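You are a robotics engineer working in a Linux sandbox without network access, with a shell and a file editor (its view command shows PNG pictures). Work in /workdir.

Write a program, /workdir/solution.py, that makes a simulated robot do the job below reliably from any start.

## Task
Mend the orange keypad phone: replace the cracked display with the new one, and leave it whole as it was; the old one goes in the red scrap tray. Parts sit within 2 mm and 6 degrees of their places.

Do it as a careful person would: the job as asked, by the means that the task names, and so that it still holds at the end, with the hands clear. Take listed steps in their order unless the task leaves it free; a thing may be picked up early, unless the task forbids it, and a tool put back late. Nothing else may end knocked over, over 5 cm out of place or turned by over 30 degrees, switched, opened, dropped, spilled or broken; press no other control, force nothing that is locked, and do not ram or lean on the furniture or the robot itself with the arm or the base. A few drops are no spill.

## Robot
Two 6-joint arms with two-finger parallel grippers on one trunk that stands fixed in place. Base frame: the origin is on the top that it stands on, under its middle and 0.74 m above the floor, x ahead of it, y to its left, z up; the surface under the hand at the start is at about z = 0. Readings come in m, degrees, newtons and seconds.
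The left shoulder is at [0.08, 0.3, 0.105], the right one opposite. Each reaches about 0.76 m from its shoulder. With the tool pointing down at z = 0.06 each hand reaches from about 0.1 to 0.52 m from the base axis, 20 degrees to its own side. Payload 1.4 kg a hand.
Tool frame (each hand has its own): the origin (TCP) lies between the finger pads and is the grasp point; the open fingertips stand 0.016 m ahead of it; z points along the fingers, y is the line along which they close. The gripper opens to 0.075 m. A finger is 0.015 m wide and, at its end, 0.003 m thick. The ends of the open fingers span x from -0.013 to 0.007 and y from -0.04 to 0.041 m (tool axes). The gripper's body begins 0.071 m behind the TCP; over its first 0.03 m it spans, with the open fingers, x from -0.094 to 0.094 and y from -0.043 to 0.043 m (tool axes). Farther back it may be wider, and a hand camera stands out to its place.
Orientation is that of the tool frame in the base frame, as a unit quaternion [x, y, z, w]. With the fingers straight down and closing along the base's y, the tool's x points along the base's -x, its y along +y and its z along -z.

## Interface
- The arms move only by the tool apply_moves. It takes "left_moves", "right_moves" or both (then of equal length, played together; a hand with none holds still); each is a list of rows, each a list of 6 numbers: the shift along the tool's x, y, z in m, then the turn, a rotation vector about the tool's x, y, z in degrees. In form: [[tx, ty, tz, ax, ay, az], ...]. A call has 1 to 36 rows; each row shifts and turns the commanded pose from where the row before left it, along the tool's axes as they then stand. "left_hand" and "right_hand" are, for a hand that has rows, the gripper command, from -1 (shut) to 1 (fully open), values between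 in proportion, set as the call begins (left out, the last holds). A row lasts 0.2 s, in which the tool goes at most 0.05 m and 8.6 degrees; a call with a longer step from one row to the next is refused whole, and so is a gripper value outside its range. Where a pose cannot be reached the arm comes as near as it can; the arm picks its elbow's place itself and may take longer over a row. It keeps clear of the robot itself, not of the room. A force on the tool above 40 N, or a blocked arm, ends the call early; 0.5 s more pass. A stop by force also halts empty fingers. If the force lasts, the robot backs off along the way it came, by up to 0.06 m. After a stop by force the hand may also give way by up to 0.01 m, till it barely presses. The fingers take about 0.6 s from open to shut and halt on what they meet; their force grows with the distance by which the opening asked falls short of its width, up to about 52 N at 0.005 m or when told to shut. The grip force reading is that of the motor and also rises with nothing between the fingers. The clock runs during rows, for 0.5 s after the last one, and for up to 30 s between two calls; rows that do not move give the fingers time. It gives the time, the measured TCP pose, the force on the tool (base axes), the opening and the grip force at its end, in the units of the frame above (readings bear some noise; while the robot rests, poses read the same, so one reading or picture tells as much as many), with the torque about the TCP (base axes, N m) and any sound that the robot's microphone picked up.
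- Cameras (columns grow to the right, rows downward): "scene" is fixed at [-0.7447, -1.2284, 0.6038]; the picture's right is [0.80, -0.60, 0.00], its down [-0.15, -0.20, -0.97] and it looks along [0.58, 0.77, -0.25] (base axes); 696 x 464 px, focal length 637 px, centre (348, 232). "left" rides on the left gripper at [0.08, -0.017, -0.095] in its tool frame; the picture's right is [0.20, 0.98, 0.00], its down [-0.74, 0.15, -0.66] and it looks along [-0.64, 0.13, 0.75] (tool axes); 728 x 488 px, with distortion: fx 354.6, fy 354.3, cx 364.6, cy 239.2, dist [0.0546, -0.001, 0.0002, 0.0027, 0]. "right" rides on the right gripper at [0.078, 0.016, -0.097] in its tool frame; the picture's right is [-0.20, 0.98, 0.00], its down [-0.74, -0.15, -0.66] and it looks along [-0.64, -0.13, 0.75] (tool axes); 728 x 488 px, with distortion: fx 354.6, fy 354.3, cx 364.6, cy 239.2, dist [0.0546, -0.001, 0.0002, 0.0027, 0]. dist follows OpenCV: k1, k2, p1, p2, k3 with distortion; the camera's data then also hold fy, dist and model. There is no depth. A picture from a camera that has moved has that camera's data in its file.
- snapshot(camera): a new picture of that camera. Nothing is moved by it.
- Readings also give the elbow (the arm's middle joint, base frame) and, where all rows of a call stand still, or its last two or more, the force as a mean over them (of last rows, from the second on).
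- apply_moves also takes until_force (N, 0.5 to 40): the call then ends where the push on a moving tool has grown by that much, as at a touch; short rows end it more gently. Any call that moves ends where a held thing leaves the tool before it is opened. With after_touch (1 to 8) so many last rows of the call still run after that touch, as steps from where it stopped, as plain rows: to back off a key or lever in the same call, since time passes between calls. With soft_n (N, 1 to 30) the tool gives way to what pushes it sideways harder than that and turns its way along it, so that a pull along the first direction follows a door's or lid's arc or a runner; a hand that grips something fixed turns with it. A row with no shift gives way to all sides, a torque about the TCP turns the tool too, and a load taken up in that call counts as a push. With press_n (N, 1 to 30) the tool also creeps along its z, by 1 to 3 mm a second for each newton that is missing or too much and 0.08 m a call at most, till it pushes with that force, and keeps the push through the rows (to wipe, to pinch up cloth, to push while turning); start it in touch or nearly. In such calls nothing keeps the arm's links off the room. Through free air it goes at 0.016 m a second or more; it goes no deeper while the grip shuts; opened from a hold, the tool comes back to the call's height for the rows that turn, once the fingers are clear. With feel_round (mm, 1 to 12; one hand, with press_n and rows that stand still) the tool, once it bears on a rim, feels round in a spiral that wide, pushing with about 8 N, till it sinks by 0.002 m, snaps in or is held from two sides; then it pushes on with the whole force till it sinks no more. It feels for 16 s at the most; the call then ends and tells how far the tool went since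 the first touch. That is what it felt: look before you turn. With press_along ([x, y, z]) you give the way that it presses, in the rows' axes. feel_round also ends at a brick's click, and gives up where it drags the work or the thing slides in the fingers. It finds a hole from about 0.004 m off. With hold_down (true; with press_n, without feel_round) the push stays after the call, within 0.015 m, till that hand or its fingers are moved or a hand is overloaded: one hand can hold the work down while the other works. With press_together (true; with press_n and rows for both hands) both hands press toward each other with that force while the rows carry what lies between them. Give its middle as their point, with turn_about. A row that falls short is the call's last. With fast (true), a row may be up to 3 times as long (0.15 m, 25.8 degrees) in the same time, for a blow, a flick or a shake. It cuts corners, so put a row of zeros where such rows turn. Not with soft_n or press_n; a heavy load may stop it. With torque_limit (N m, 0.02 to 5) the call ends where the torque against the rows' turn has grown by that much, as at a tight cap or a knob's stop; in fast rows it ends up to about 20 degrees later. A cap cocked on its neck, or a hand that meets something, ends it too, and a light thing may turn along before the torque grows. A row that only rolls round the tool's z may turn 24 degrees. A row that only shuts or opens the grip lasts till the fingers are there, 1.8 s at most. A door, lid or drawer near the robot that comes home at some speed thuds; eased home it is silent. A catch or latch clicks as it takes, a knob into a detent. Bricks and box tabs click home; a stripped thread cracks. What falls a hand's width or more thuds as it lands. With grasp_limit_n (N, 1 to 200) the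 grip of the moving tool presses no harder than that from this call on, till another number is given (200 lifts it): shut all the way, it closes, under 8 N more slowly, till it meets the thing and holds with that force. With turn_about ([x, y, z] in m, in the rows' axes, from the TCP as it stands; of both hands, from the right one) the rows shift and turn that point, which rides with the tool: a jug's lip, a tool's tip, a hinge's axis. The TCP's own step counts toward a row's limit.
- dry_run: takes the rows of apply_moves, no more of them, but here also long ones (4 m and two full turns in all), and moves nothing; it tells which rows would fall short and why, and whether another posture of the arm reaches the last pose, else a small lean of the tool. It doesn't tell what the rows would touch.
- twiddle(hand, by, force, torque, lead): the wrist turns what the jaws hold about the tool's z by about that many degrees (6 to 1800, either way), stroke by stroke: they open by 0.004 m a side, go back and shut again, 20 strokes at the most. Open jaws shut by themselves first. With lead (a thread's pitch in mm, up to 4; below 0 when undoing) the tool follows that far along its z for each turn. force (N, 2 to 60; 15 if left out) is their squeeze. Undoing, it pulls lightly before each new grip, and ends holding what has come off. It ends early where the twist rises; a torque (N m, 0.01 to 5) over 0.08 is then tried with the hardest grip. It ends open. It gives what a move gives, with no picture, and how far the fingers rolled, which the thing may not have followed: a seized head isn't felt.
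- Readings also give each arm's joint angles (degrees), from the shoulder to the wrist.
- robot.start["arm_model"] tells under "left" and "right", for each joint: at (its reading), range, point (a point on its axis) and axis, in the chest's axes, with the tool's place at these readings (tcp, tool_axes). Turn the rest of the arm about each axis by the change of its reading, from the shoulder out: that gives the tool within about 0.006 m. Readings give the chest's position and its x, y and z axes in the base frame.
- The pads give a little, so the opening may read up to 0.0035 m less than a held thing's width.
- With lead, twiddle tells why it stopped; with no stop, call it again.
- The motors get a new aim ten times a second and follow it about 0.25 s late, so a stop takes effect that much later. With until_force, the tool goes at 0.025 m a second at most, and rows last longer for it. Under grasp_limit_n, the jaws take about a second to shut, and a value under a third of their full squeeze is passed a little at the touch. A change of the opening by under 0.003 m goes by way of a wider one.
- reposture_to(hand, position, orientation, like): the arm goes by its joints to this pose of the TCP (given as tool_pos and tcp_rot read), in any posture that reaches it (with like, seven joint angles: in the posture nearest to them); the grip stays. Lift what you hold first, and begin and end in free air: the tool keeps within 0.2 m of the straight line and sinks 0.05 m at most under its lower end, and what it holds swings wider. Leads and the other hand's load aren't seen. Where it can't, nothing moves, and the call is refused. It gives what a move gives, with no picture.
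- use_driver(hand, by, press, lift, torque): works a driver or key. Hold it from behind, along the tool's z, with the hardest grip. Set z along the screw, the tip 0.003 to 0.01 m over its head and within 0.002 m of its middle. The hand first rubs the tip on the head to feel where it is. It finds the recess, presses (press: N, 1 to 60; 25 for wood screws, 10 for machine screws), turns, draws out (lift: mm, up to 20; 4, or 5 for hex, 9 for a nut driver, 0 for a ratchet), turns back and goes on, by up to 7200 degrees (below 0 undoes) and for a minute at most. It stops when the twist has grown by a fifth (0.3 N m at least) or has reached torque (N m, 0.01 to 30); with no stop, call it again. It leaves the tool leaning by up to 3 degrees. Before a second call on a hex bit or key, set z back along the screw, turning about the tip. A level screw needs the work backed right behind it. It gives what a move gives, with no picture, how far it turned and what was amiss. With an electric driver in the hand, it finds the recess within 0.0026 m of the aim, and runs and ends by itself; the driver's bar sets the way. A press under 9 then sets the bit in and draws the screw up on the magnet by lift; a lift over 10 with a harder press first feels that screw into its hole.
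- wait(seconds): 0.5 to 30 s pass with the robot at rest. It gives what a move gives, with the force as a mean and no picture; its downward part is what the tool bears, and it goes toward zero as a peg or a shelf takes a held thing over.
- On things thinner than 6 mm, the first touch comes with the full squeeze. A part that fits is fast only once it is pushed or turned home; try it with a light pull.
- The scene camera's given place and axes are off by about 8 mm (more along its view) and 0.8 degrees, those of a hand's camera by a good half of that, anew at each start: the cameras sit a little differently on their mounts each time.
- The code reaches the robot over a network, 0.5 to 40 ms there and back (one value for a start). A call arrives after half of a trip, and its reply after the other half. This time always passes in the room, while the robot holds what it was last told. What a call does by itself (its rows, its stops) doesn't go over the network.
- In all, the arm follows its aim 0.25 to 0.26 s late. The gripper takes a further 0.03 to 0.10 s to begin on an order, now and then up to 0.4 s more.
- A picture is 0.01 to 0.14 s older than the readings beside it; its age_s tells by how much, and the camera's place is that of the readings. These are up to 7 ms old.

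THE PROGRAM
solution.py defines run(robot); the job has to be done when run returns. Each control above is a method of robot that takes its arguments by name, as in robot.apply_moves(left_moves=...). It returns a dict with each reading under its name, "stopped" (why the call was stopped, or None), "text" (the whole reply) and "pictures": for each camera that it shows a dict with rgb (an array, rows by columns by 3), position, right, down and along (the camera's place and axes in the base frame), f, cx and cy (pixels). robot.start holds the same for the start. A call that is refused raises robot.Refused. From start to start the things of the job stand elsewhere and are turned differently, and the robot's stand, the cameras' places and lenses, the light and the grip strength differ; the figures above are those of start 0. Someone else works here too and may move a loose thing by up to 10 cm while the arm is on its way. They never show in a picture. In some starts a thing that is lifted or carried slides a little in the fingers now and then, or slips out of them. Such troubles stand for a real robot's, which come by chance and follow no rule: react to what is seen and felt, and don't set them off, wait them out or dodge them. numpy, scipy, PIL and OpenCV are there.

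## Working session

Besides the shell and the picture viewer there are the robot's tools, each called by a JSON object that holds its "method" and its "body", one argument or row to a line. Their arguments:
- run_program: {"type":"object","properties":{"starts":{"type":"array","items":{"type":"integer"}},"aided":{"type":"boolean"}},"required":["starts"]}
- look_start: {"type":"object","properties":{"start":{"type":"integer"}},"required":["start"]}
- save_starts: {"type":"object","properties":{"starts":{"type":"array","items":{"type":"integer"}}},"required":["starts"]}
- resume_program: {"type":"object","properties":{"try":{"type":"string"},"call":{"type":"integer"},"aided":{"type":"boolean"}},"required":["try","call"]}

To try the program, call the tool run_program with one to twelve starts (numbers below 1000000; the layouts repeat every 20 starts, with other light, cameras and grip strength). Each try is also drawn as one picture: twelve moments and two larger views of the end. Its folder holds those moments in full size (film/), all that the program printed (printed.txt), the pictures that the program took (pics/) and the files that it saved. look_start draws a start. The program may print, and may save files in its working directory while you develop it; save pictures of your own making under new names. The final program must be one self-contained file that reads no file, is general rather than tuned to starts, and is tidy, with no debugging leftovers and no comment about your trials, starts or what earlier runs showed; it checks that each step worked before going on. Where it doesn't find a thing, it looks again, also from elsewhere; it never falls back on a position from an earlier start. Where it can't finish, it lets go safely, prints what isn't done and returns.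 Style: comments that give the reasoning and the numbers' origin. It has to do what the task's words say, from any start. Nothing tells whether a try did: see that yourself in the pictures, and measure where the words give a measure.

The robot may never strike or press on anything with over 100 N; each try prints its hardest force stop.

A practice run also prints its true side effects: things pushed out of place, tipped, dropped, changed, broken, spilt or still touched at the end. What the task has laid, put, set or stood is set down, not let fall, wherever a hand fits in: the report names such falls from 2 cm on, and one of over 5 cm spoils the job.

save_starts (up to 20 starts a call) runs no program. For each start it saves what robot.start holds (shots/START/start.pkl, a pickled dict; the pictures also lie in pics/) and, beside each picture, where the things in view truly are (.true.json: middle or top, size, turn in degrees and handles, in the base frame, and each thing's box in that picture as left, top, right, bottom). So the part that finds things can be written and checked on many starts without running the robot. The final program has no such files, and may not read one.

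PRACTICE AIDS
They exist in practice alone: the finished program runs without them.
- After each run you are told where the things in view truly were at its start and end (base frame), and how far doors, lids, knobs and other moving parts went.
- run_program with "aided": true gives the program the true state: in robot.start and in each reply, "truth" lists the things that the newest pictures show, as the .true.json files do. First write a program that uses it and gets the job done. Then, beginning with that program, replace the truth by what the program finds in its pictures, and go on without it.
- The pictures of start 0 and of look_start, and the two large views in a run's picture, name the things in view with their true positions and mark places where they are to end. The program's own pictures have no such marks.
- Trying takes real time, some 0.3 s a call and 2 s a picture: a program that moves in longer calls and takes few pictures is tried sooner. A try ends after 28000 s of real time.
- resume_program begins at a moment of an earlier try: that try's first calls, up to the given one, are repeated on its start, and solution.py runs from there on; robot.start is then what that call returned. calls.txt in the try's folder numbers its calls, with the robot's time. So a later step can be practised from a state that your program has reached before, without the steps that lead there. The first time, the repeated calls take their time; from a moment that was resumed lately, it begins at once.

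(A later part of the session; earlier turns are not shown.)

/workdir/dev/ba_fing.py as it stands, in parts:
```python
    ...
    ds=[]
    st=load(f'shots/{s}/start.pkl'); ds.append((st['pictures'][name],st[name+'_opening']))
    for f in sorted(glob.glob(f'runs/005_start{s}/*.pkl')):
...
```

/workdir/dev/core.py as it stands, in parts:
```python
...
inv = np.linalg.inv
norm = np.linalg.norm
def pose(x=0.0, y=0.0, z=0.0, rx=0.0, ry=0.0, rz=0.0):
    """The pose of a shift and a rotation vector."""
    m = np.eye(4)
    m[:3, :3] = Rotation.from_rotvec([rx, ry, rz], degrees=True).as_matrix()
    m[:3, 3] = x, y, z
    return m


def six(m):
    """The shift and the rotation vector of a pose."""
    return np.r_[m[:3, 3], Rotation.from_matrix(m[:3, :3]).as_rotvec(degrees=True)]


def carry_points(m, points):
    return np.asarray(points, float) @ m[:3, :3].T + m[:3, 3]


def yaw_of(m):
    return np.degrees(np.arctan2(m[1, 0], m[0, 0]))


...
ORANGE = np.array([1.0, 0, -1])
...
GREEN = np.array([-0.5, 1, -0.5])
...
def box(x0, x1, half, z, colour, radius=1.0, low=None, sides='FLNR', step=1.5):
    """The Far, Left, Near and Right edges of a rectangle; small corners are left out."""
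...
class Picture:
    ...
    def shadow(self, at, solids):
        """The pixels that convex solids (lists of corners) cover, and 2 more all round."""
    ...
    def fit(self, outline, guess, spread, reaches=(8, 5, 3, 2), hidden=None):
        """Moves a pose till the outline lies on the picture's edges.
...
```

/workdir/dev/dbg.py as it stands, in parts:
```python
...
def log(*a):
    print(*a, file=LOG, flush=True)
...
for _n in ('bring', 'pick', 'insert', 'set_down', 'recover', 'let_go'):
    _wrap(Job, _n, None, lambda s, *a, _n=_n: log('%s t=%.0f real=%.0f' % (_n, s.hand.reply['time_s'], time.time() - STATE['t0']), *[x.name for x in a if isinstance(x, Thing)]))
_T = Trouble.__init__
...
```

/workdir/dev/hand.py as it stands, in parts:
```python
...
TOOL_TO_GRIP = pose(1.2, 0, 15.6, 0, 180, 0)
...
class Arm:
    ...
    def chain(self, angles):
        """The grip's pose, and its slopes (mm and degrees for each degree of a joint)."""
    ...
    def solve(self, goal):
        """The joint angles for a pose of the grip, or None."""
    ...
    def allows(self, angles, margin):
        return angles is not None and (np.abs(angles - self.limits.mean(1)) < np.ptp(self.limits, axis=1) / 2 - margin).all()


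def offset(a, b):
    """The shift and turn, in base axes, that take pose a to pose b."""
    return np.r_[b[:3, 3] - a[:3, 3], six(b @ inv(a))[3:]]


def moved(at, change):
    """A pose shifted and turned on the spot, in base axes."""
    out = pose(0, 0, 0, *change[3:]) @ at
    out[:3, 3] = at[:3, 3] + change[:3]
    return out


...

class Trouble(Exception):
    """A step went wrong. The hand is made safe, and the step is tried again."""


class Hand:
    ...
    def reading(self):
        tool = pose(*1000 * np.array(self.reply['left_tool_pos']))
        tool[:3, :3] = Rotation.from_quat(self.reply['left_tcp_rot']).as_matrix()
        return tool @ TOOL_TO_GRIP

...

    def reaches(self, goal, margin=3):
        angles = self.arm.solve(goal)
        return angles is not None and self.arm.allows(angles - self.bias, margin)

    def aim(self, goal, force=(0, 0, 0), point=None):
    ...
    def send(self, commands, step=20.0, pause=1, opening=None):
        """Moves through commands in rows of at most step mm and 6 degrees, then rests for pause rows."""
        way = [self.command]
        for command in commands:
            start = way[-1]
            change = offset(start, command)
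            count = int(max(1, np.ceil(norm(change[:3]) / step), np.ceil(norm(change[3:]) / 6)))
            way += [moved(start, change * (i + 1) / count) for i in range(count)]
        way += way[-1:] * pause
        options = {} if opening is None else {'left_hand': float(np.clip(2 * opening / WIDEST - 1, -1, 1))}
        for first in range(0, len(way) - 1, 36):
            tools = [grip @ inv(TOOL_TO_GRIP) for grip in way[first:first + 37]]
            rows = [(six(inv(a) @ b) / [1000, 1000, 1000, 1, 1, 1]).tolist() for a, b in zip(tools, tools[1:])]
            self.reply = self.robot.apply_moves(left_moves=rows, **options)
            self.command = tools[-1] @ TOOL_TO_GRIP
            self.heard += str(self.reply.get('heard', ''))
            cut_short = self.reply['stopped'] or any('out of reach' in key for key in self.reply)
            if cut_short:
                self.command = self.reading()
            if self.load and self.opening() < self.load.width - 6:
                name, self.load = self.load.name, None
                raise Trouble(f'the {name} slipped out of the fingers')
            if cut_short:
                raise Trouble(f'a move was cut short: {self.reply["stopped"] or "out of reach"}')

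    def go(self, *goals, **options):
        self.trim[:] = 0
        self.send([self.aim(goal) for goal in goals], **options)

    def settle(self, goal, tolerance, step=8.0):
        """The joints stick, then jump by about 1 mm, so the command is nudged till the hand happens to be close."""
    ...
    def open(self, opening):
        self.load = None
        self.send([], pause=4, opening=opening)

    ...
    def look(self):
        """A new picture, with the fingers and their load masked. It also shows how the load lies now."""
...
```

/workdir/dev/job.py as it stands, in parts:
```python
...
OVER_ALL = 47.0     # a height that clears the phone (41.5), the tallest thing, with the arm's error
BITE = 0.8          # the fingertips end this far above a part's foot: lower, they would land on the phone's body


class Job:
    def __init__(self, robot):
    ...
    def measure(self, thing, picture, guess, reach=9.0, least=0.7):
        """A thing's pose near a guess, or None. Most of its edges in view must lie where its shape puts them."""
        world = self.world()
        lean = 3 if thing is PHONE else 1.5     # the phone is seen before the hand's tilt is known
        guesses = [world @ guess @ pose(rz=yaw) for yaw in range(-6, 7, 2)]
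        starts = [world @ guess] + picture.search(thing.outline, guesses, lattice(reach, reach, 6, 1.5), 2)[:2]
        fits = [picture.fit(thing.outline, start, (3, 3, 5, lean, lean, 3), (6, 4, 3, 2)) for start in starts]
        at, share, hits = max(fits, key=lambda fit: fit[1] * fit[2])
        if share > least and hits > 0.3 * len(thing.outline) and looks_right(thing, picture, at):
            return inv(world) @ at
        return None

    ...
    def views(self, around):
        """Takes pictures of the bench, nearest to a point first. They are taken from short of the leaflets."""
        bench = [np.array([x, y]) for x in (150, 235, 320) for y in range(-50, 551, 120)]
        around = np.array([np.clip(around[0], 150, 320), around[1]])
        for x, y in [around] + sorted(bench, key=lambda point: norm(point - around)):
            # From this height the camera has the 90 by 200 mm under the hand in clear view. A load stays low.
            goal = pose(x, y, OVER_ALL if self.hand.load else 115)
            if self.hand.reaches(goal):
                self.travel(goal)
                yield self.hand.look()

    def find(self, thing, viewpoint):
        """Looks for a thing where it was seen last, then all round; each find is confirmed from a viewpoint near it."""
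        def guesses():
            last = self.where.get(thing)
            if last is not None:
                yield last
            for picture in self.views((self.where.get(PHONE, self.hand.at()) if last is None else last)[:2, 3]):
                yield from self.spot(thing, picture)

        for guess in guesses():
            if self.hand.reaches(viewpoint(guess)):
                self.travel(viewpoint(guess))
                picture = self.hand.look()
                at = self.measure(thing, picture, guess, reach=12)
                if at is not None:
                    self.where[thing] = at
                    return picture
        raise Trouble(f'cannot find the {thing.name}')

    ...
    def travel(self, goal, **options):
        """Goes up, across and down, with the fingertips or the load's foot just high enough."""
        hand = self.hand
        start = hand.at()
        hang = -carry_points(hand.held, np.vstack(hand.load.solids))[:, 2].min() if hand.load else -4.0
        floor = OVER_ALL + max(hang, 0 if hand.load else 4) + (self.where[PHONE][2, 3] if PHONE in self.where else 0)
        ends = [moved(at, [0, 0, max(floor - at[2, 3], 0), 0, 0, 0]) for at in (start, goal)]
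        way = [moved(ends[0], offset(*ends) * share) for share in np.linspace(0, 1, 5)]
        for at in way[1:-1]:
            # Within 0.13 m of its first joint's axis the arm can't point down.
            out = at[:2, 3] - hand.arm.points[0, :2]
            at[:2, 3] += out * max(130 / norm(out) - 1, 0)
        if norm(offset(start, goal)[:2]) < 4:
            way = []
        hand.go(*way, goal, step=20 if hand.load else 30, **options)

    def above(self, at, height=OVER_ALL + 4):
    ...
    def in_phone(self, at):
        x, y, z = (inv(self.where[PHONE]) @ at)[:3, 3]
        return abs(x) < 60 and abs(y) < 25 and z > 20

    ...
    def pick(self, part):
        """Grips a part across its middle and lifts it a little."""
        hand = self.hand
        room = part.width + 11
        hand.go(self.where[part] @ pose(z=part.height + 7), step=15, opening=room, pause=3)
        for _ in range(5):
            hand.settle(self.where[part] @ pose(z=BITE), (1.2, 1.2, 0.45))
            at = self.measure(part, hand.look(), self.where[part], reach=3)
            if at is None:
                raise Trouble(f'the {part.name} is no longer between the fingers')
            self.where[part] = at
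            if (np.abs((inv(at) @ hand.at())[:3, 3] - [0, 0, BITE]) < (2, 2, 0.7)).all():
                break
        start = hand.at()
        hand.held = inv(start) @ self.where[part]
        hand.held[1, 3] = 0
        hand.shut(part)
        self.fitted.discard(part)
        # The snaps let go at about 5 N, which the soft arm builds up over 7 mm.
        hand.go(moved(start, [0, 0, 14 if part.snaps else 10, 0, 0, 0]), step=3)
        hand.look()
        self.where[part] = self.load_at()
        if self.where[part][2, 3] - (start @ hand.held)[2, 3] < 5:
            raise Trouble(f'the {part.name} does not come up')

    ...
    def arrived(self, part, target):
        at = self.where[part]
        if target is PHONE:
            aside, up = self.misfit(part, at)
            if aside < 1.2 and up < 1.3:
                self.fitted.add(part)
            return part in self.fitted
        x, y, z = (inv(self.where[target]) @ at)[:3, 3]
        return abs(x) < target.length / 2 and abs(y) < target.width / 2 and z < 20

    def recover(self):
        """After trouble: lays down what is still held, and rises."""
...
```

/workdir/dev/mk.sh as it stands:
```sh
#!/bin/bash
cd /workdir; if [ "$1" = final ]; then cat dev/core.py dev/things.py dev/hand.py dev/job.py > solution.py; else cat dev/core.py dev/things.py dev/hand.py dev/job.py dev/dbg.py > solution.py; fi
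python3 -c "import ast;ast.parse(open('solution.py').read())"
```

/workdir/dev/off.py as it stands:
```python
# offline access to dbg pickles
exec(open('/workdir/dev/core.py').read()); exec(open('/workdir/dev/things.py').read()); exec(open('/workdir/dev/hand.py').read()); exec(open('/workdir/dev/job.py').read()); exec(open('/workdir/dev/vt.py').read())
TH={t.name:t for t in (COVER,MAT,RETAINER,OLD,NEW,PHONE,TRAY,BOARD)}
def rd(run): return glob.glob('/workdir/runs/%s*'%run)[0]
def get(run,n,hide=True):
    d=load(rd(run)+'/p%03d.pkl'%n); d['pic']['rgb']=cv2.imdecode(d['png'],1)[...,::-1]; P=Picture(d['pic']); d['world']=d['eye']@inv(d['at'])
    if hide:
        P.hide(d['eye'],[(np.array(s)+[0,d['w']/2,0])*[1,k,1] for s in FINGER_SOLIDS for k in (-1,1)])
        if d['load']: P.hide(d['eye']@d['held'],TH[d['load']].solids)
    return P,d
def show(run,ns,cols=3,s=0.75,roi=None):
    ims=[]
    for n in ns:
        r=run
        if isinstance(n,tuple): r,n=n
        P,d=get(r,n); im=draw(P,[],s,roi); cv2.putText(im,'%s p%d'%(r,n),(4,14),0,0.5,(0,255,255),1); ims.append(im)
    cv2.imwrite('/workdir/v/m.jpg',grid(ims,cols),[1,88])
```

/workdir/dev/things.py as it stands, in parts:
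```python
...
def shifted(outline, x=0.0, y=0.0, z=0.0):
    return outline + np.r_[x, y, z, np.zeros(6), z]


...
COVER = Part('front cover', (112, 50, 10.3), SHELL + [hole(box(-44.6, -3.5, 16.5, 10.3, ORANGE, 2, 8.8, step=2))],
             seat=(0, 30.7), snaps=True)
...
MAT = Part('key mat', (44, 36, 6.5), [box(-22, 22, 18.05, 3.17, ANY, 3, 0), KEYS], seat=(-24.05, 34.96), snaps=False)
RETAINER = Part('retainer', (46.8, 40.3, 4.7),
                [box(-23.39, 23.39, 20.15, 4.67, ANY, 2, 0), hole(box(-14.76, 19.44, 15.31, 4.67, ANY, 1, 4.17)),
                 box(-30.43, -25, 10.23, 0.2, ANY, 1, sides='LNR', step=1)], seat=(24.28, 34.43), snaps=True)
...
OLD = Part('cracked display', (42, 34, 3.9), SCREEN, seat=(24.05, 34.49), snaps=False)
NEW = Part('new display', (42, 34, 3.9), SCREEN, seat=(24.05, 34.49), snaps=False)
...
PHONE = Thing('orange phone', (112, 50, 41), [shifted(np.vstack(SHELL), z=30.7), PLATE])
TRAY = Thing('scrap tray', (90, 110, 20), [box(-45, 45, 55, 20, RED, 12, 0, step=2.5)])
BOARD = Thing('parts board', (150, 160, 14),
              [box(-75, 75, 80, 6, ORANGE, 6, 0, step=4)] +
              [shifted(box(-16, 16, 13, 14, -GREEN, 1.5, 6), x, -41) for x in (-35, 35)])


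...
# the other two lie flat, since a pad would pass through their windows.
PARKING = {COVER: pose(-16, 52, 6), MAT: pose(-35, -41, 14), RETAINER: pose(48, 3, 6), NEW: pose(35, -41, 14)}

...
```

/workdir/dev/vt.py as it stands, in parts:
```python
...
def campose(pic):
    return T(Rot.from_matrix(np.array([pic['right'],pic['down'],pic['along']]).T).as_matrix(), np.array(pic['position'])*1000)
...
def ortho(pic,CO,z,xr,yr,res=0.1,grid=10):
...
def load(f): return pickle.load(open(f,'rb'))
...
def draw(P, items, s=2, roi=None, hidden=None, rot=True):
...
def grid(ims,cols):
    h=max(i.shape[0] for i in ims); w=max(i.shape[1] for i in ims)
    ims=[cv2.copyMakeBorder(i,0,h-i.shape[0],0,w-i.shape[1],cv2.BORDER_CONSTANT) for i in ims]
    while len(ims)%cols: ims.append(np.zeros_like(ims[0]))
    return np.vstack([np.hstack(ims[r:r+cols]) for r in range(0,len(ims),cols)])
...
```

```bash
cd /workdir
python3 - <<'EOF'
import re
def sub(f, a, b, n=1):
    s = open(f).read(); assert s.count(a) >= 1, (f, a); open(f, 'w').write(s.replace(a, b) if n == 0 else s.replace(a, b, n))
t = 'dev/things.py'
sub(t, """              [box(-75, 75, 80, 6, ORANGE, 6, 0, step=4)] +
              [shifted(box(-16, 16, 13, 14, -GREEN, 1.5, 6), x, -41) for x in (-35, 35)])
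""", """              [box(-74.7, 74.7, 79.5, 6, ORANGE, 8, 0.2, step=4)] +
              [shifted(box(-15.9, 15.9, 12.95, 13.7, -GREEN, 1.5, 6), x, -42) for x in (-36, 36)])
""")
sub(t, "PARKING = {COVER: pose(-16, 52, 6), MAT: pose(-35, -41, 14), RETAINER: pose(48, 3, 6), NEW: pose(35, -41, 14)}",
 "PARKING = {COVER: pose(-18, 55, 6), MAT: pose(36, -46, 13.7), RETAINER: pose(48, 6, 6), NEW: pose(-36, -42, 13.7)}")
h = 'dev/hand.py'
sub(h, """    def reaches(self, goal, margin=3):
        angles = self.arm.solve(goal)
        return angles is not None and self.arm.allows(angles - self.bias, margin)
""", """    def reaches(self, goal):
        \"\"\"Whether a pose lies 3 degrees inside the joints' ranges, and 10 mm clear of where the arm meets itself.\"\"\"
        angles = self.arm.solve(goal)
        if angles is None or not self.arm.allows(angles - self.bias, 3):
            return False
        command = self.arm.chain(angles - self.bias)[0]
        inward = self.arm.points[0] - carry_points(command, inv(self.eye)[:3, 3])
        nearer = moved(command, np.r_[10 * inward / norm(inward), 0, 0, 0])
        reply = self.robot.dry_run(left_moves=rows_through([self.command, command, nearer]))
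        return 'fall short' not in reply['text']
""")
sub(h, """            tools = [grip @ inv(TOOL_TO_GRIP) for grip in way[first:first + 37]]
            rows = [(six(inv(a) @ b) / [1000, 1000, 1000, 1, 1, 1]).tolist() for a, b in zip(tools, tools[1:])]
            self.reply = self.robot.apply_moves(left_moves=rows, **options)
            self.command = tools[-1] @ TOOL_TO_GRIP
""", """            piece = way[first:first + 37]
            self.reply = self.robot.apply_moves(left_moves=rows_through(piece), **options)
            self.command = piece[-1]
""")
sub(h, """class Trouble(Exception):""", """def rows_through(grips):
    \"\"\"The rows of a call that leads the grip through some poses.\"\"\"
    tools = [grip @ inv(TOOL_TO_GRIP) for grip in grips]
    return [(six(inv(a) @ b) / [1000, 1000, 1000, 1, 1, 1]).tolist() for a, b in zip(tools, tools[1:])]


class Trouble(Exception):""")
sub(h, """        return angles is not None and (np.abs(angles - self.limits""", """        return (np.abs(angles - self.limits""")
j = 'dev/job.py'
sub(j, """        guesses = [world @ guess @ pose(rz=yaw)""", """        if not isinstance(thing, Part):
            guess = pose(*guess[:3, 3], rz=yaw_of(guess))
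        guesses = [world @ guess @ pose(rz=yaw)""")
sub(j, """        way = [moved(ends[0], offset(*ends) * share) for share in np.linspace(0, 1, 5)]
        for at in way[1:-1]:
            # Within 0.13 m of its first joint's axis the arm can't point down.
            out = at[:2, 3] - hand.arm.points[0, :2]
            at[:2, 3] += out * max(130 / norm(out) - 1, 0)
        if norm(offset(start, goal)[:2]) < 4:
            way = []
        hand.go(*way, goal, step=20 if hand.load else 30, **options)
""", """        change = offset(*ends)
        way = [moved(ends[0], change * share) for share in np.linspace(0, 1, 2 + int(norm(change[:2]) / 20))]
        for at in way[1:-1]:
            # The arm meets its own foot if the grip comes within 130 mm of it, or the low camera within 80.
            for point, room in (np.zeros(3), 145), (inv(hand.eye)[:3, 3], 100 if at[2, 3] < 90 else 0):
                x, y, _ = carry_points(at, point) - hand.arm.points[0]
                if abs(y) < room:
                    at[0, 3] += max(np.sqrt(room ** 2 - y ** 2) - x, 0)
        if norm(change[:2]) < 4:
            way = []
        hand.go(*way, goal, step=25 if hand.load else 35, **options)
        if norm(offset(hand.reading(), hand.command)[:3]) > 5:
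            # In free air friction leaves 3 mm at most. Beyond that, the robot has cut some rows short.
            hand.command = hand.reading()
            hand.go(goal)
""")
sub(j, """        x, y, z = (inv(self.where[target]) @ at)[:3, 3]
        return abs(x) < target.length / 2 and abs(y) < target.width / 2 and z < 20
""", """        if target is BOARD:
            return not self.in_phone(at)
        x, y, z = (inv(self.where[TRAY]) @ at)[:3, 3]
        return abs(x) < TRAY.length / 2 and abs(y) < TRAY.width / 2 and z < 14
""")
sub(j, """        room = part.width + 11
        hand.go(self.where[part] @ pose(z=part.height + 7), step=15, opening=room, pause=3)
        for _ in range(5):
            hand.settle(self.where[part] @ pose(z=BITE), (1.2, 1.2, 0.45))
            at = self.measure(part, hand.look(), self.where[part], reach=3)
            if at is None:
                raise Trouble(f'the {part.name} is no longer between the fingers')
            self.where[part] = at
            if (np.abs((inv(at) @ hand.at())[:3, 3] - [0, 0, BITE]) < (2, 2, 0.7)).all():
                break
""", """        room = part.width + 11
        grip = next((grip for grip in GRIPS if hand.reaches(self.where[part] @ grip)), None)
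        if grip is None:
            raise Trouble(f'the {part.name} lies out of reach')
        self.travel(self.where[part] @ pose(z=part.height + 7) @ grip, opening=room, pause=3)
        for _ in range(5):
            hand.settle(self.where[part] @ grip, (1.2, 1.2, 0.45))
            at = self.measure(part, hand.look(), self.where[part], reach=3)
            if at is None:
                raise Trouble(f'the {part.name} is no longer between the fingers')
            self.where[part] = at
            if (np.abs((inv(at) @ hand.at() - grip)[:3, 3]) < (2, 2, 0.7)).all():
                break
        else:
            raise Trouble(f'the fingers do not get down beside the {part.name}')
""")
sub(j, """BITE = 0.8          # the fingertips end this far above a part's foot: lower, they would land on the phone's body
""", """BITE = 0.8          # the fingertips end this far above a part's foot: lower, they would land on the phone's body
# Grips across a part's middle. Near the arm's foot the hand leans away from it; a tip is 12 mm long.
GRIPS = [pose(x, 0, BITE + 6 * np.sin(np.radians(lean)), ry=lean) for x, lean in ((0, 0), (5, 0), (5, 7), (5, 14), (5, 21))]
""")
sub(j, """            if self.hand.reaches(viewpoint(guess)):
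                self.travel(viewpoint(guess))
""", """            goals = (moved(viewpoint(guess), [ahead, 0, 0, 0, 0, 0]) for ahead in (0, 15, 30, 45))
            goal = next(filter(self.hand.reaches, goals), None)
            if goal is not None:
                self.travel(goal)
""")
d = 'dev/dbg.py'
s = open(d).read()
s += '''
MOVES = open('moves.txt', 'w')
class _Spy:
    def __init__(self, r): self.r = r; self.n = 0
    def __getattr__(self, k):
        f = getattr(self.r, k)
        if k in ('start', 'Refused'): return f
        def g(**a):
            r = f(**a); self.n += 1
            if k == 'apply_moves':
                ex = {q: v for q, v in r.items() if v and not q.startswith(('left_', 'right', 'chest', 'left joints', 'text', 'time', 'pictures'))}
                print(self.n, r['time_s'], len(a['left_moves']), a.get('left_hand'), r['left_tool_pos'], r['left_wrist_force'], r['left_opening'], r['left_grip_force'], ex or '', file=MOVES, flush=True)
                if ex and list(ex) != ['heard']: log('  REPLY', self.n, ex)
                elif ex: log('  heard', ex['heard'])
            STATE['call'] = self.n
            return r
        return g
_run = run
def run(robot):
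    try: _run(_Spy(robot))
    finally: log('END t=%.0f real=%.0f' % (STATE['job'].hand.reply['time_s'], time.time() - STATE['t0']))
'''
s = s.replace("log('%s t=%.0f real=%.0f' % (_n, s.hand.reply['time_s'], time.time() - STATE['t0'])", "log('%s t=%.0f real=%.0f c%d' % (_n, s.hand.reply['time_s'], time.time() - STATE['t0'], STATE['call'])")
open(d, 'w').write(s)
EOF
dev/mk.sh
```

```text
(no output)
```

{"method": "run_program", "body": {
  "starts": [2]
}}

```text
start 2: the program crashed; ended at 255 s after 209 calls; force stops 0; side effects: kp retainer is still touched; picture: runs/024_start2/film.png
truly, at the start (base frame, m): new display middle [0.165, 0.096, 0.016], turned -107.0 degrees; white key mat middle [0.234, 0.188, 0.038], turned -90.0 degrees; green keypad phone body middle [0.258, 0.188, 0.031], turned -90.0 degrees; orange front cover middle [0.258, 0.188, 0.036], turned -90.0 degrees; cracked display middle [0.282, 0.188, 0.036], turned -90.0 degrees; scrap tray top [0.328, 0.038, 0.004], turned -90.0 degrees; phone rebuild leaflet middle [0.527, -0.352, 0.133], turned -90.0 degrees; keypad phone leaflet middle [0.538, 0.23, 0.133], turned -90.0 degrees; stripped grey chassis middle [0.273, -0.352, 0.027], turned -90.0 degrees; beige parts board middle [0.258, 0.348, 0.007], turned -90.0 degrees; teal logic board middle [0.313, -0.141, 0.016], turned -90.0 degrees; white parts board middle [0.273, -0.187, 0.007], turned -90.0 degrees; square camera module middle [0.259, -0.179, 0.018], turned -90.0 degrees; blue earphone socket middle [0.259, -0.131, 0.017], turned -90.0 degrees; green port board middle [0.213, -0.145, 0.016], turned -90.0 degrees; grey parts board middle [0.273, -0.517, 0.009], turned -90.0 degrees
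truly, at the end (base frame, m): new display middle [0.165, 0.096, 0.016], turned -107.0 degrees; white key mat middle [0.293, 0.301, 0.018], turned -90.0 degrees; green keypad phone body middle [0.258, 0.188, 0.031], turned -90.0 degrees; steel display retainer middle [0.219, 0.535, 0.05], turned -91.0 degrees; orange front cover middle [0.239, 0.403, 0.011], turned -89.0 degrees; cracked display middle [0.282, 0.188, 0.036], turned -90.0 degrees; scrap tray top [0.328, 0.038, 0.004], turned -90.0 degrees; phone rebuild leaflet middle [0.527, -0.352, 0.133], turned -90.0 degrees; stripped grey chassis middle [0.273, -0.352, 0.027], turned -90.0 degrees; teal logic board middle [0.313, -0.141, 0.016], turned -90.0 degrees; beige parts board middle [0.258, 0.348, 0.007], turned -90.0 degrees; white parts board middle [0.273, -0.187, 0.007], turned -90.0 degrees; square camera module middle [0.259, -0.179, 0.018], turned -90.0 degrees; blue earphone socket middle [0.259, -0.131, 0.017], turned -90.0 degrees; green port board middle [0.213, -0.145, 0.016], turned -90.0 degrees; grey parts board middle [0.273, -0.517, 0.009], turned -90.0 degrees
  self.send([self.aim(goal) for goal in goals], **options)
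    ~~~~~~~~~^^^^^^^^^^^^^^^^^^^^^^^^^^^^^^^^^^^^^^^^^^^^^^^
  File "solution.py", line 502, in send
    raise Trouble(f'a move was cut short: {self.reply["stopped"] or "out of reach"}')
<run_path>.Trouble: a move was cut short: stopped in row 14 (left hand): the arm was blocked (forearm on something outside); the commanded pose is now the measured one

During handling of the above exception, another exception occurred:

Traceback (most recent call last):
  File "solution.py", line 997, in run
    try: _run(_Spy(robot))
         ~~~~^^^^^^^^^^^^^
  File "solution.py", line 928, in run
    job.recover()
    ~~~~~~~~~~~^^
  File "solution.py", line 946, in g
    r = f(self, *a, **k)
  File "solution.py", line 908, in recover
    self.set_down(*((TRAY, pose(z=4)) if part is OLD else (BOARD, PARKING[part])))
    ~~~~~~~~~~~~~^^^^^^^^^^^^^^^^^^^^^^^^^^^^^^^^^^^^^^^^^^^^^^^^^^^^^^^^^^^^^^^^^
  File "solution.py", line 946, in g
    r = f(self, *a, **k)
  File "solution.py", line 804, in set_down
    self.find(thing, lambda at: self.holding(self.above(spot_on(at), OVER_ALL)))
    ~~~~~~~~~^^^^^^^^^^^^^^^^^^^^^^^^^^^^^^^^^^^^^^^^^^^^^^^^^^^^^^^^^^^^^^^^^^^
  File "solution.py", line 665, in find
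    for guess in guesses():
                 ~~~~~~~^^
  File "solution.py", line 662, in guesses
    for picture in self.views((self.where.get(PHONE, self.hand.at()) if last is None else last)[:2, 3]):
                   ~~~~~~~~~~^^^^^^^^^^^^^^^^^^^^^^^^^^^^^^^^^^^^^^^^^^^^^^^^^^^^^^^^^^^^^^^^^^^^^^^^^^
  File "solution.py", line 653, in views
    self.travel(goal)
    ~~~~~~~~~~~^^^^^^
  File "solution.py", line 696, in travel
    hand.go(*way, goal, step=25 if hand.load else 35, **options)
    ~~~~~~~^^^^^^^^^^^^^^^^^^^^^^^^^^^^^^^^^^^^^^^^^^^^^^^^^^^^^
  File "solution.py", line 506, in go
    self.send([self.aim(goal) for goal in goals], **options)
    ~~~~~~~~~^^^^^^^^^^^^^^^^^^^^^^^^^^^^^^^^^^^^^^^^^^^^^^^
  File "solution.py", line 502, in send
    raise Trouble(f'a move was cut short: {self.reply["stopped"] or "out of reach"}')
<run_path>.Trouble: a move was cut short: stopped in row 4 (left hand): the arm was blocked (forearm on something outside); the commanded pose is now the measured one
```

```bash
cd /workdir; grep -n -E "^(bring|pick|set_down|let_go|TROUBLE|recover|insert|END)|REPLY|heard" runs/024*/log.txt | cut -c1-260; grep -n -A14 "bring.*retainer" runs/024*/log.txt | cut -c1-180 | head -30
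```

```text
31:bring t=27 real=38 c20 front cover parts board
34:pick t=32 real=42 c23 front cover
37:  heard pop
39:set_down t=41 real=52 c32 parts board
42:let_go t=50 real=61 c39
44:bring t=56 real=67 c46 key mat parts board
47:pick t=60 real=71 c49 key mat
51:set_down t=69 real=81 c58 parts board
54:let_go t=76 real=89 c64
56:bring t=82 real=96 c71 retainer parts board
59:pick t=85 real=99 c74 retainer
62:  heard pop
64:set_down t=96 real=115 c85 parts board
132:  REPLY 148 {'stopped': 'stopped in row 14 (left hand): the arm was blocked (forearm on something outside); the commanded pose is now the measured one', 'stops so far': 1, 'stopped in row 14 (left hand)': 'the arm was blocked (forearm on something outside)
133:TROUBLE a move was cut short: stopped in row 14 (left hand): the arm was blocked (forearm on something outside); the commanded pose is now the measured one | t 171.9 stopped stopped in row 14 (left hand): the arm was blocked (forearm on something outside);
134:recover t=172 real=268 c148
135:set_down t=172 real=268 c148 parts board
136:  REPLY 150 {'stops so far': 1}
139:  REPLY 153 {'stops so far': 1}
145:  REPLY 156 {'stops so far': 1}
148:  REPLY 159 {'stops so far': 1}
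151:  REPLY 162 {'stops so far': 1}
157:  REPLY 165 {'stops so far': 1}
163:  REPLY 168 {'stops so far': 1}
169:  REPLY 171 {'stops so far': 1}
172:  REPLY 174 {'stops so far': 1}
178:  REPLY 178 {'stops so far': 1}
184:  REPLY 181 {'stops so far': 1}
187:  REPLY 184 {'stops so far': 1}
190:  REPLY 187 {'stops so far': 1}
196:  REPLY 190 {'stops so far': 1}
199:  REPLY 193 {'stops so far': 1}
202:  REPLY 196 {'stops so far': 1}
208:  REPLY 199 {'stops so far': 1}
214:  REPLY 202 {'stops so far': 1}
217:  REPLY 205 {'stops so far': 1}
218:  REPLY 206 {'stops so far': 1}
224:  REPLY 209 {'stopped': 'stopped in row 4 (left hand): the arm was blocked (forearm on something outside); the commanded pose is now the measured one', 'stops so far': 2, 'stopped in row 4 (left hand)': 'the arm was blocked (forearm on something outside); 
225:TROUBLE a move was cut short: stopped in row 4 (left hand): the arm was blocked (forearm on something outside); the commanded pose is now the measured one | t 254.6 stopped stopped in row 4 (left hand): the arm was blocked (forearm on something outside); t
226:END t=255 real=443
56:bring t=82 real=96 c71 retainer parts board
57-  p17 measure retainer 0.87/0.87 guess [22.2  1.9 35.3 -0.6] [23.8 -1.2 34.6 -0.1 -0.5 -0.1] hand [-3.3  5.2 16.3  0.   0.4 -0.6]
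58-  p17 phone 0.94/0.69 rest [ 0.5  0.5 -0.1  0.   0.1  0.1]
59-pick t=85 real=99 c74 retainer
60-  p18 measure retainer 0.91/0.91 guess [24.4  0.  34.4  0. ] [24.8 -0.1 34.4 -0.1 -0.5 -0.1] hand [ 0.2 -0.3  1.   0.2  0.2  0. ]
61-  shut 38.6
62-  heard pop
63-  p19 held 0.90/0.72 [-0.8  0.1 -0.1  0.   0.5 -0. ]
64-set_down t=96 real=115 c85 parts board
65-  p20 held 0.80/0.64 [-0.5 -0.1 -0.5  0.1  0.4 -0.3]
66-  p20 measure parts board 0.41/0.19 guess [ -2.2 159.3   1.6   0.8] None hand None
67-  p21 held 0.79/0.63 [-0.4 -0.1 -0.6  0.   0.4 -0.3]
68-  p21 measure parts board 0.67/0.47 guess [  2.  158.8  -2.2  -4.4] [  0.8 162.6  -0.2   0.1   0.2   0. ] hand [-3.2 -4.5 44.3 -0.1 -0.2 -0.4]
69-  p21 measure parts board 0.66/0.46 guess [ -1.2 164.3  -2.2   3.6] [  0.8 162.6  -0.3   0.1   0.2   0. ] hand [-3.2 -4.5 44.4 -0.1 -0.2 -0.4]
70-  p21 measure parts board 0.40/0.31 guess [ -0.  156.3  -2.2 -92.4] None hand None
```

View /workdir/runs/024_start2/film.png

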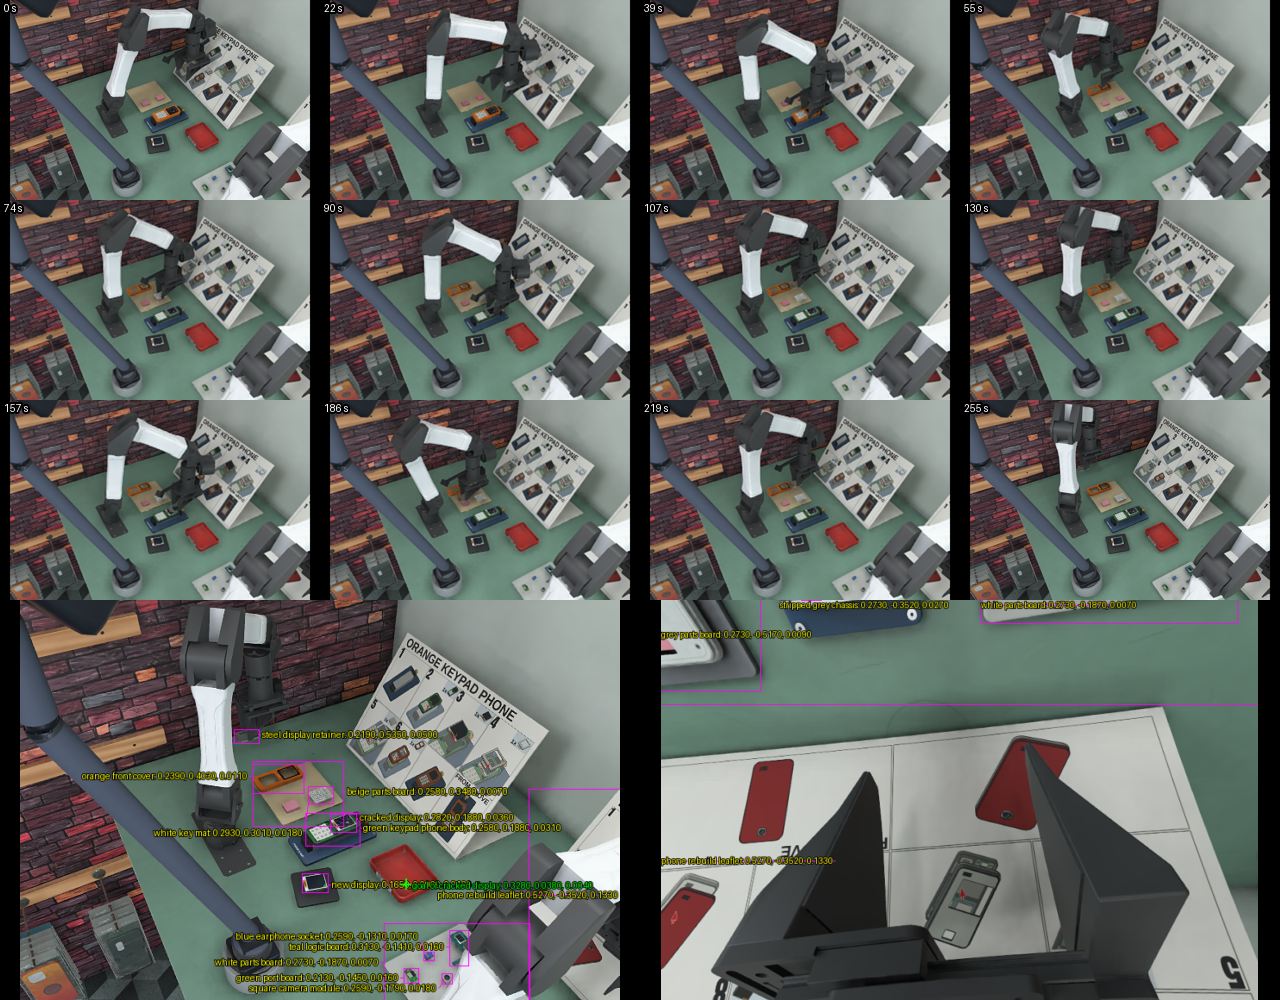

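```bash
cd /workdir
cat > /tmp/a.py <<'EOF'
exec(open('/workdir/dev/off.py').read())
ims=[]
for n in (10,14,20,21):
    P,d=get('024',n); at=d['world']@d['where']['parts board']
    r=P.fit(BOARD.outline,at,(3,3,5,1.5,1.5,3),(6,4,3,2)); print(n,r[1:],six(inv(at)@r[0]))
    ims.append(draw(P,[(BOARD.outline,r[0])],0.9))
cv2.imwrite('v/m.jpg',grid(ims,2))
EOF
python3 /tmp/a.py; grep "parts board" runs/024*/log.txt | head -14 | cut -c1-170
```

```text
10 (np.float64(0.995260663507109), 210) [ 3.989 -1.784 -0.577  0.665  0.43  -0.226]
14 (np.float64(0.9690265486725663), 219) [-3.425 -1.46  -0.543 -0.84  -0.25   0.631]
20 (np.float64(0.4090909090909091), 54) [ 3.094  1.312 -3.124  1.13  -2.647  0.018]
21 (np.float64(0.665), 133) [ 3.058  3.197 -1.786 -0.16  -0.809 -0.783]
  p3 measure parts board 0.96/0.83 guess [ -1.9 163.2  -2.6   3.4] [ -0.3 161.3   0.5   0.1  -0.1   0.2] hand [ -30.9 -160.   111.6    0.1    0.    -0.8]
  p3 measure parts board 0.59/0.55 guess [ -2.5  79.9  -2.6 179.4] None hand None
  p3 measure parts board 0.47/0.41 guess [  1.4 156.6  -2.6  91.4] None hand None
  p3 measure parts board 0.46/0.41 guess [ -1.7 161.9  -2.6 179.4] None hand None
bring t=27 real=38 c20 front cover parts board
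set_down t=41 real=52 c32 parts board
  p10 measure parts board 0.99/0.73 guess [ -2.2 164.    1.1   0.4] [  1.8 162.2   0.5   0.7   0.3   0.1] hand [-24.3  56.1  46.7  -0.5   0.3   0.8]
bring t=56 real=67 c46 key mat parts board
set_down t=69 real=81 c58 parts board
  p15 measure parts board 0.88/0.37 guess [  3.2 161.6   0.8  -0.5] [  1.5 160.1   2.1   0.3   1.1   0.1] hand [ 35.6 -46.6  47.   -0.3  -0.8  -0.2]
bring t=82 real=96 c71 retainer parts board
set_down t=96 real=115 c85 parts board
  p20 measure parts board 0.41/0.19 guess [ -2.2 159.3   1.6   0.8] None hand None
  p21 measure parts board 0.67/0.47 guess [  2.  158.8  -2.2  -4.4] [  0.8 162.6  -0.2   0.1   0.2   0. ] hand [-3.2 -4.5 44.3 -0.1 -0.2 -0.4]
```

View /workdir/v/m.jpg

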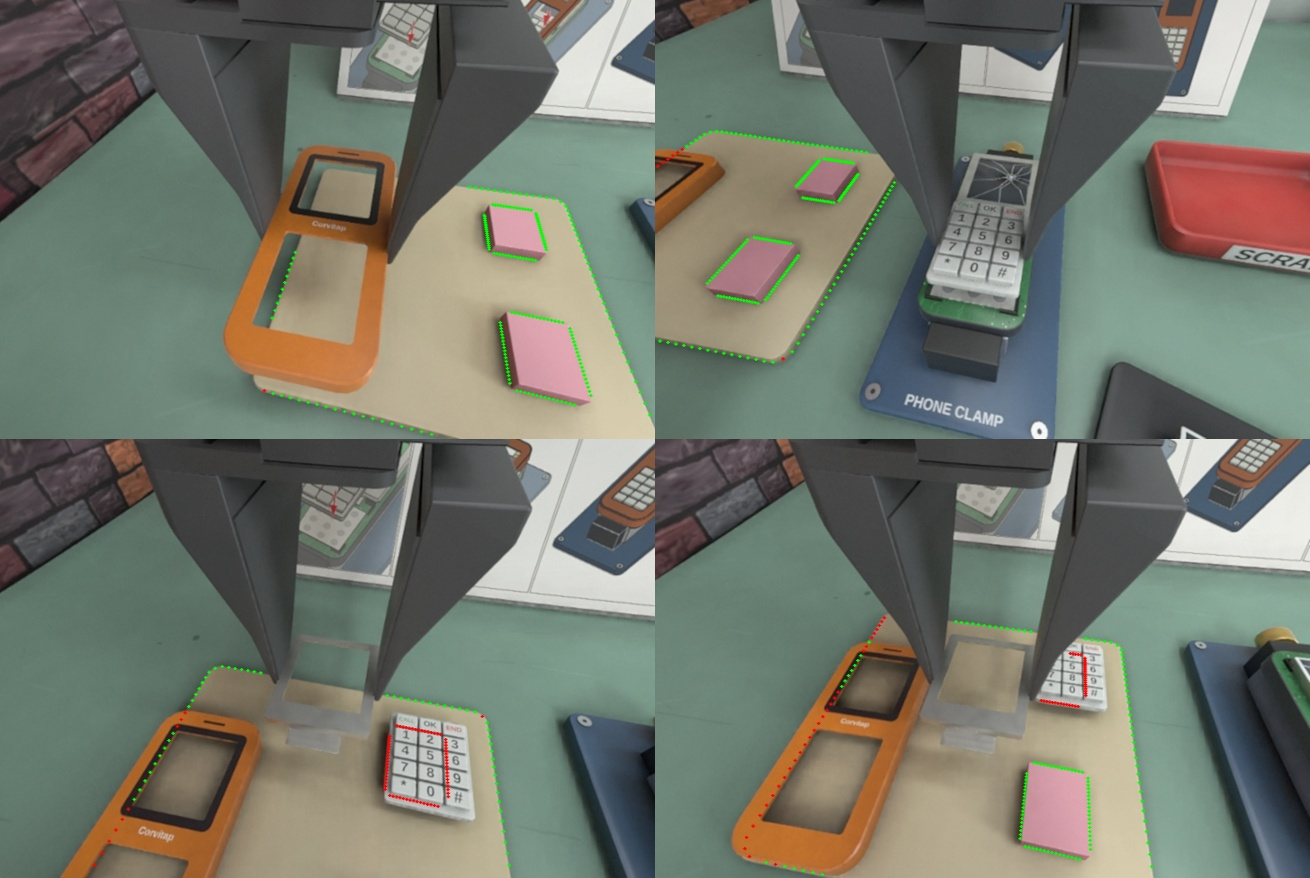

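```bash
cd /workdir; cat > /tmp/a.py <<'EOF'
exec(open('/workdir/dev/off.py').read())
ims=[]
for s in range(20):
    d=load(f'shots/{s}/start.pkl'); p=d['pictures']['scene']
    o=ortho(p,inv(campose(p)),0,(-150,650),(-100,900),3.2,0)
    for x in range(0,601,100):
        for y in range(0,901,100): cv2.drawMarker(o,(int((x+150)/3.2),int((900-y)/3.2)),(0,255,255) if y==500 else (255,0,255),0,5)
    cv2.putText(o,str(s),(4,16),0,0.6,(0,255,255),2); ims.append(o)
cv2.imwrite('v/m.jpg',grid(ims,5))
EOF
python3 /tmp/a.py
```

```text
(no output)
```

View /workdir/v/m.jpg

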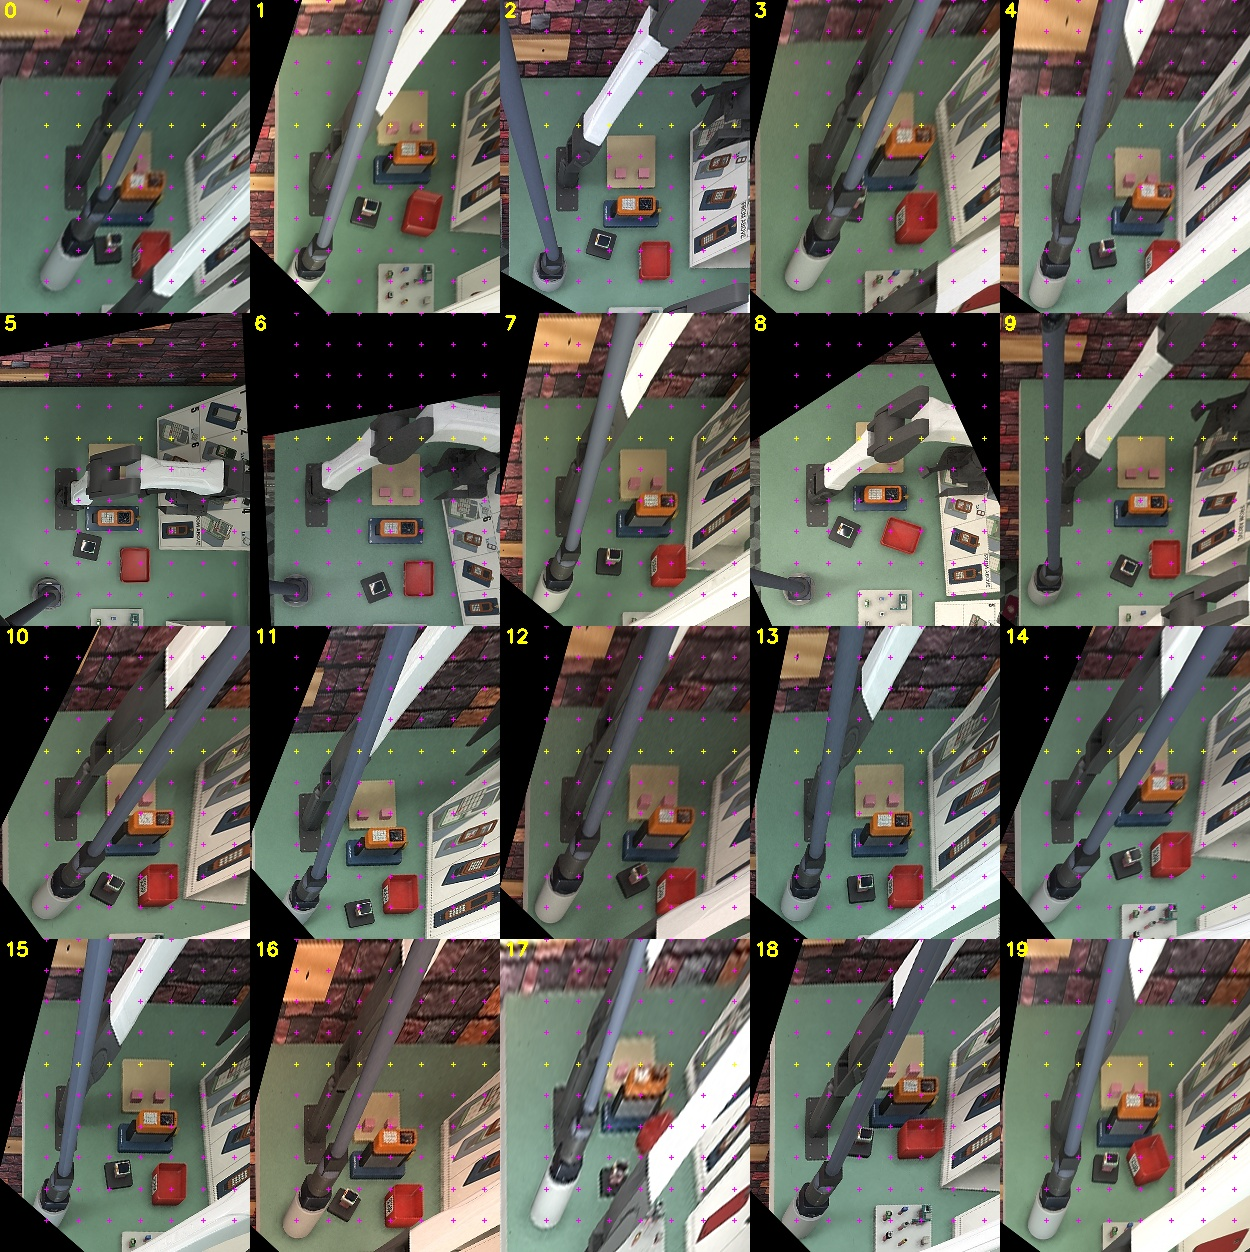

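```bash
cd /workdir
cat > dev/ed.py <<'EOF'
def sub(f, a, b):
    f = '/workdir/dev/' + f + '.py'; s = open(f).read(); assert s.count(a) == 1, (f, s.count(a), a); open(f, 'w').write(s.replace(a, b))
EOF
python3 - <<'EOF'
exec(open('/workdir/dev/ed.py').read())
sub('job', """        if not isinstance(thing, Part):
            guess = pose(*guess[:3, 3], rz=yaw_of(guess))
""", """        hidden, coverage = np.zeros_like(picture.hidden), 0.3
        if not isinstance(thing, Part):
            guess = pose(*guess[:3, 3], rz=yaw_of(guess))
        if thing in (BOARD, TRAY):
            # They are too big for a near view, and what lies on them hides more.
            coverage = 0.17 if thing in self.where else 0.3
            for part in {COVER, MAT, RETAINER, OLD} - self.fitted - {self.hand.load}:
                hidden |= picture.shadow(world @ self.where[part], part.solids)
""")
sub('job', "(3, 3, 5, lean, lean, 3), (6, 4, 3, 2)) for start in starts]", "(3, 3, 5, lean, lean, 3), (6, 4, 3, 2), hidden) for start in starts]")
sub('job', "hits > 0.3 * len(thing.outline)", "hits > coverage * len(thing.outline)")
sub('job', """        bench = [np.array([x, y]) for x in (150, 235, 320) for y in range(-50, 551, 120)]
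        around = np.array([np.clip(around[0], 150, 320), around[1]])
        for x, y in [around] + sorted(bench, key=lambda point: norm(point - around)):
""", """        far, left = self.where[PHONE][:2, 3] + [70, 215] if PHONE in self.where else (280, 400)
        bench = [np.array([x, y]) for x in np.linspace(150, far, 3) for y in np.arange(left, -90, -110)]
        around = np.clip(around, (150, -90), (far, left))
        for x, y in [around] + sorted(bench, key=lambda point: norm(point - around)):
""")
sub('job', "They are taken from short of the leaflets.", "The hand keeps to the work's own patch:\n\n        the leaflet stands beyond the tray, and the wall beyond the board.")
sub('job', """                job.recover()
                if troubles > 8:
""", """                try:
                    job.recover()
                except Trouble as trouble:
                    print(trouble)
                    troubles = 99
                if troubles > 3:
""")
sub('dbg', "'time', 'pictures'))", "'time', 'pictures', 'stops so'))")
EOF
dev/mk.sh
```

```text
(no output)
```

{"method": "run_program", "body": {
  "starts": [2]
}}

```text
start 2: the program ran to its end; ended at 448 s after 398 calls; force stops 0; side effects: none; picture: runs/025_start2/film.png
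truly, at the start (base frame, m): new display middle [0.165, 0.096, 0.016], turned -107.0 degrees; white key mat middle [0.234, 0.188, 0.038], turned -90.0 degrees; green keypad phone body middle [0.258, 0.188, 0.031], turned -90.0 degrees; orange front cover middle [0.258, 0.188, 0.036], turned -90.0 degrees; cracked display middle [0.282, 0.188, 0.036], turned -90.0 degrees; scrap tray top [0.328, 0.038, 0.004], turned -90.0 degrees; phone rebuild leaflet middle [0.527, -0.352, 0.133], turned -90.0 degrees; keypad phone leaflet middle [0.538, 0.23, 0.133], turned -90.0 degrees; stripped grey chassis middle [0.273, -0.352, 0.027], turned -90.0 degrees; beige parts board middle [0.258, 0.348, 0.007], turned -90.0 degrees; teal logic board middle [0.313, -0.141, 0.016], turned -90.0 degrees; white parts board middle [0.273, -0.187, 0.007], turned -90.0 degrees; square camera module middle [0.259, -0.179, 0.018], turned -90.0 degrees; blue earphone socket middle [0.259, -0.131, 0.017], turned -90.0 degrees; green port board middle [0.213, -0.145, 0.016], turned -90.0 degrees; grey parts board middle [0.273, -0.517, 0.009], turned -90.0 degrees
truly, at the end (base frame, m): new display middle [0.282, 0.188, 0.036], turned -90.0 degrees; white key mat middle [0.312, 0.312, 0.018], turned -87.0 degrees; green keypad phone body middle [0.258, 0.188, 0.031], turned -90.0 degrees; steel display retainer middle [0.282, 0.305, 0.016], turned -170.0 degrees; orange front cover middle [0.25, 0.41, 0.011], turned -88.0 degrees; cracked display middle [0.33, 0.04, 0.006], turned -90.0 degrees; scrap tray top [0.328, 0.038, 0.004], turned -90.0 degrees; beige parts board middle [0.272, 0.355, 0.007], turned -88.0 degrees; phone rebuild leaflet middle [0.527, -0.352, 0.133], turned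 -90.0 degrees; stripped grey chassis middle [0.273, -0.352, 0.027], turned -90.0 degrees; teal logic board middle [0.313, -0.141, 0.016], turned -90.0 degrees; white parts board middle [0.273, -0.187, 0.007], turned -90.0 degrees; square camera module middle [0.259, -0.179, 0.018], turned -90.0 degrees; blue earphone socket middle [0.259, -0.131, 0.017], turned -90.0 degrees; black spares board middle [0.165, 0.096, 0.007], turned -107.0 degrees; keypad phone leaflet middle [0.538, 0.23, 0.133], turned -90.0 degrees
the retainer is no longer between the fingers; trying again
cannot find the retainer; trying again
the fingers do not get down beside the retainer; trying again
the fingers do not get down beside the retainer; trying again
Not done
```

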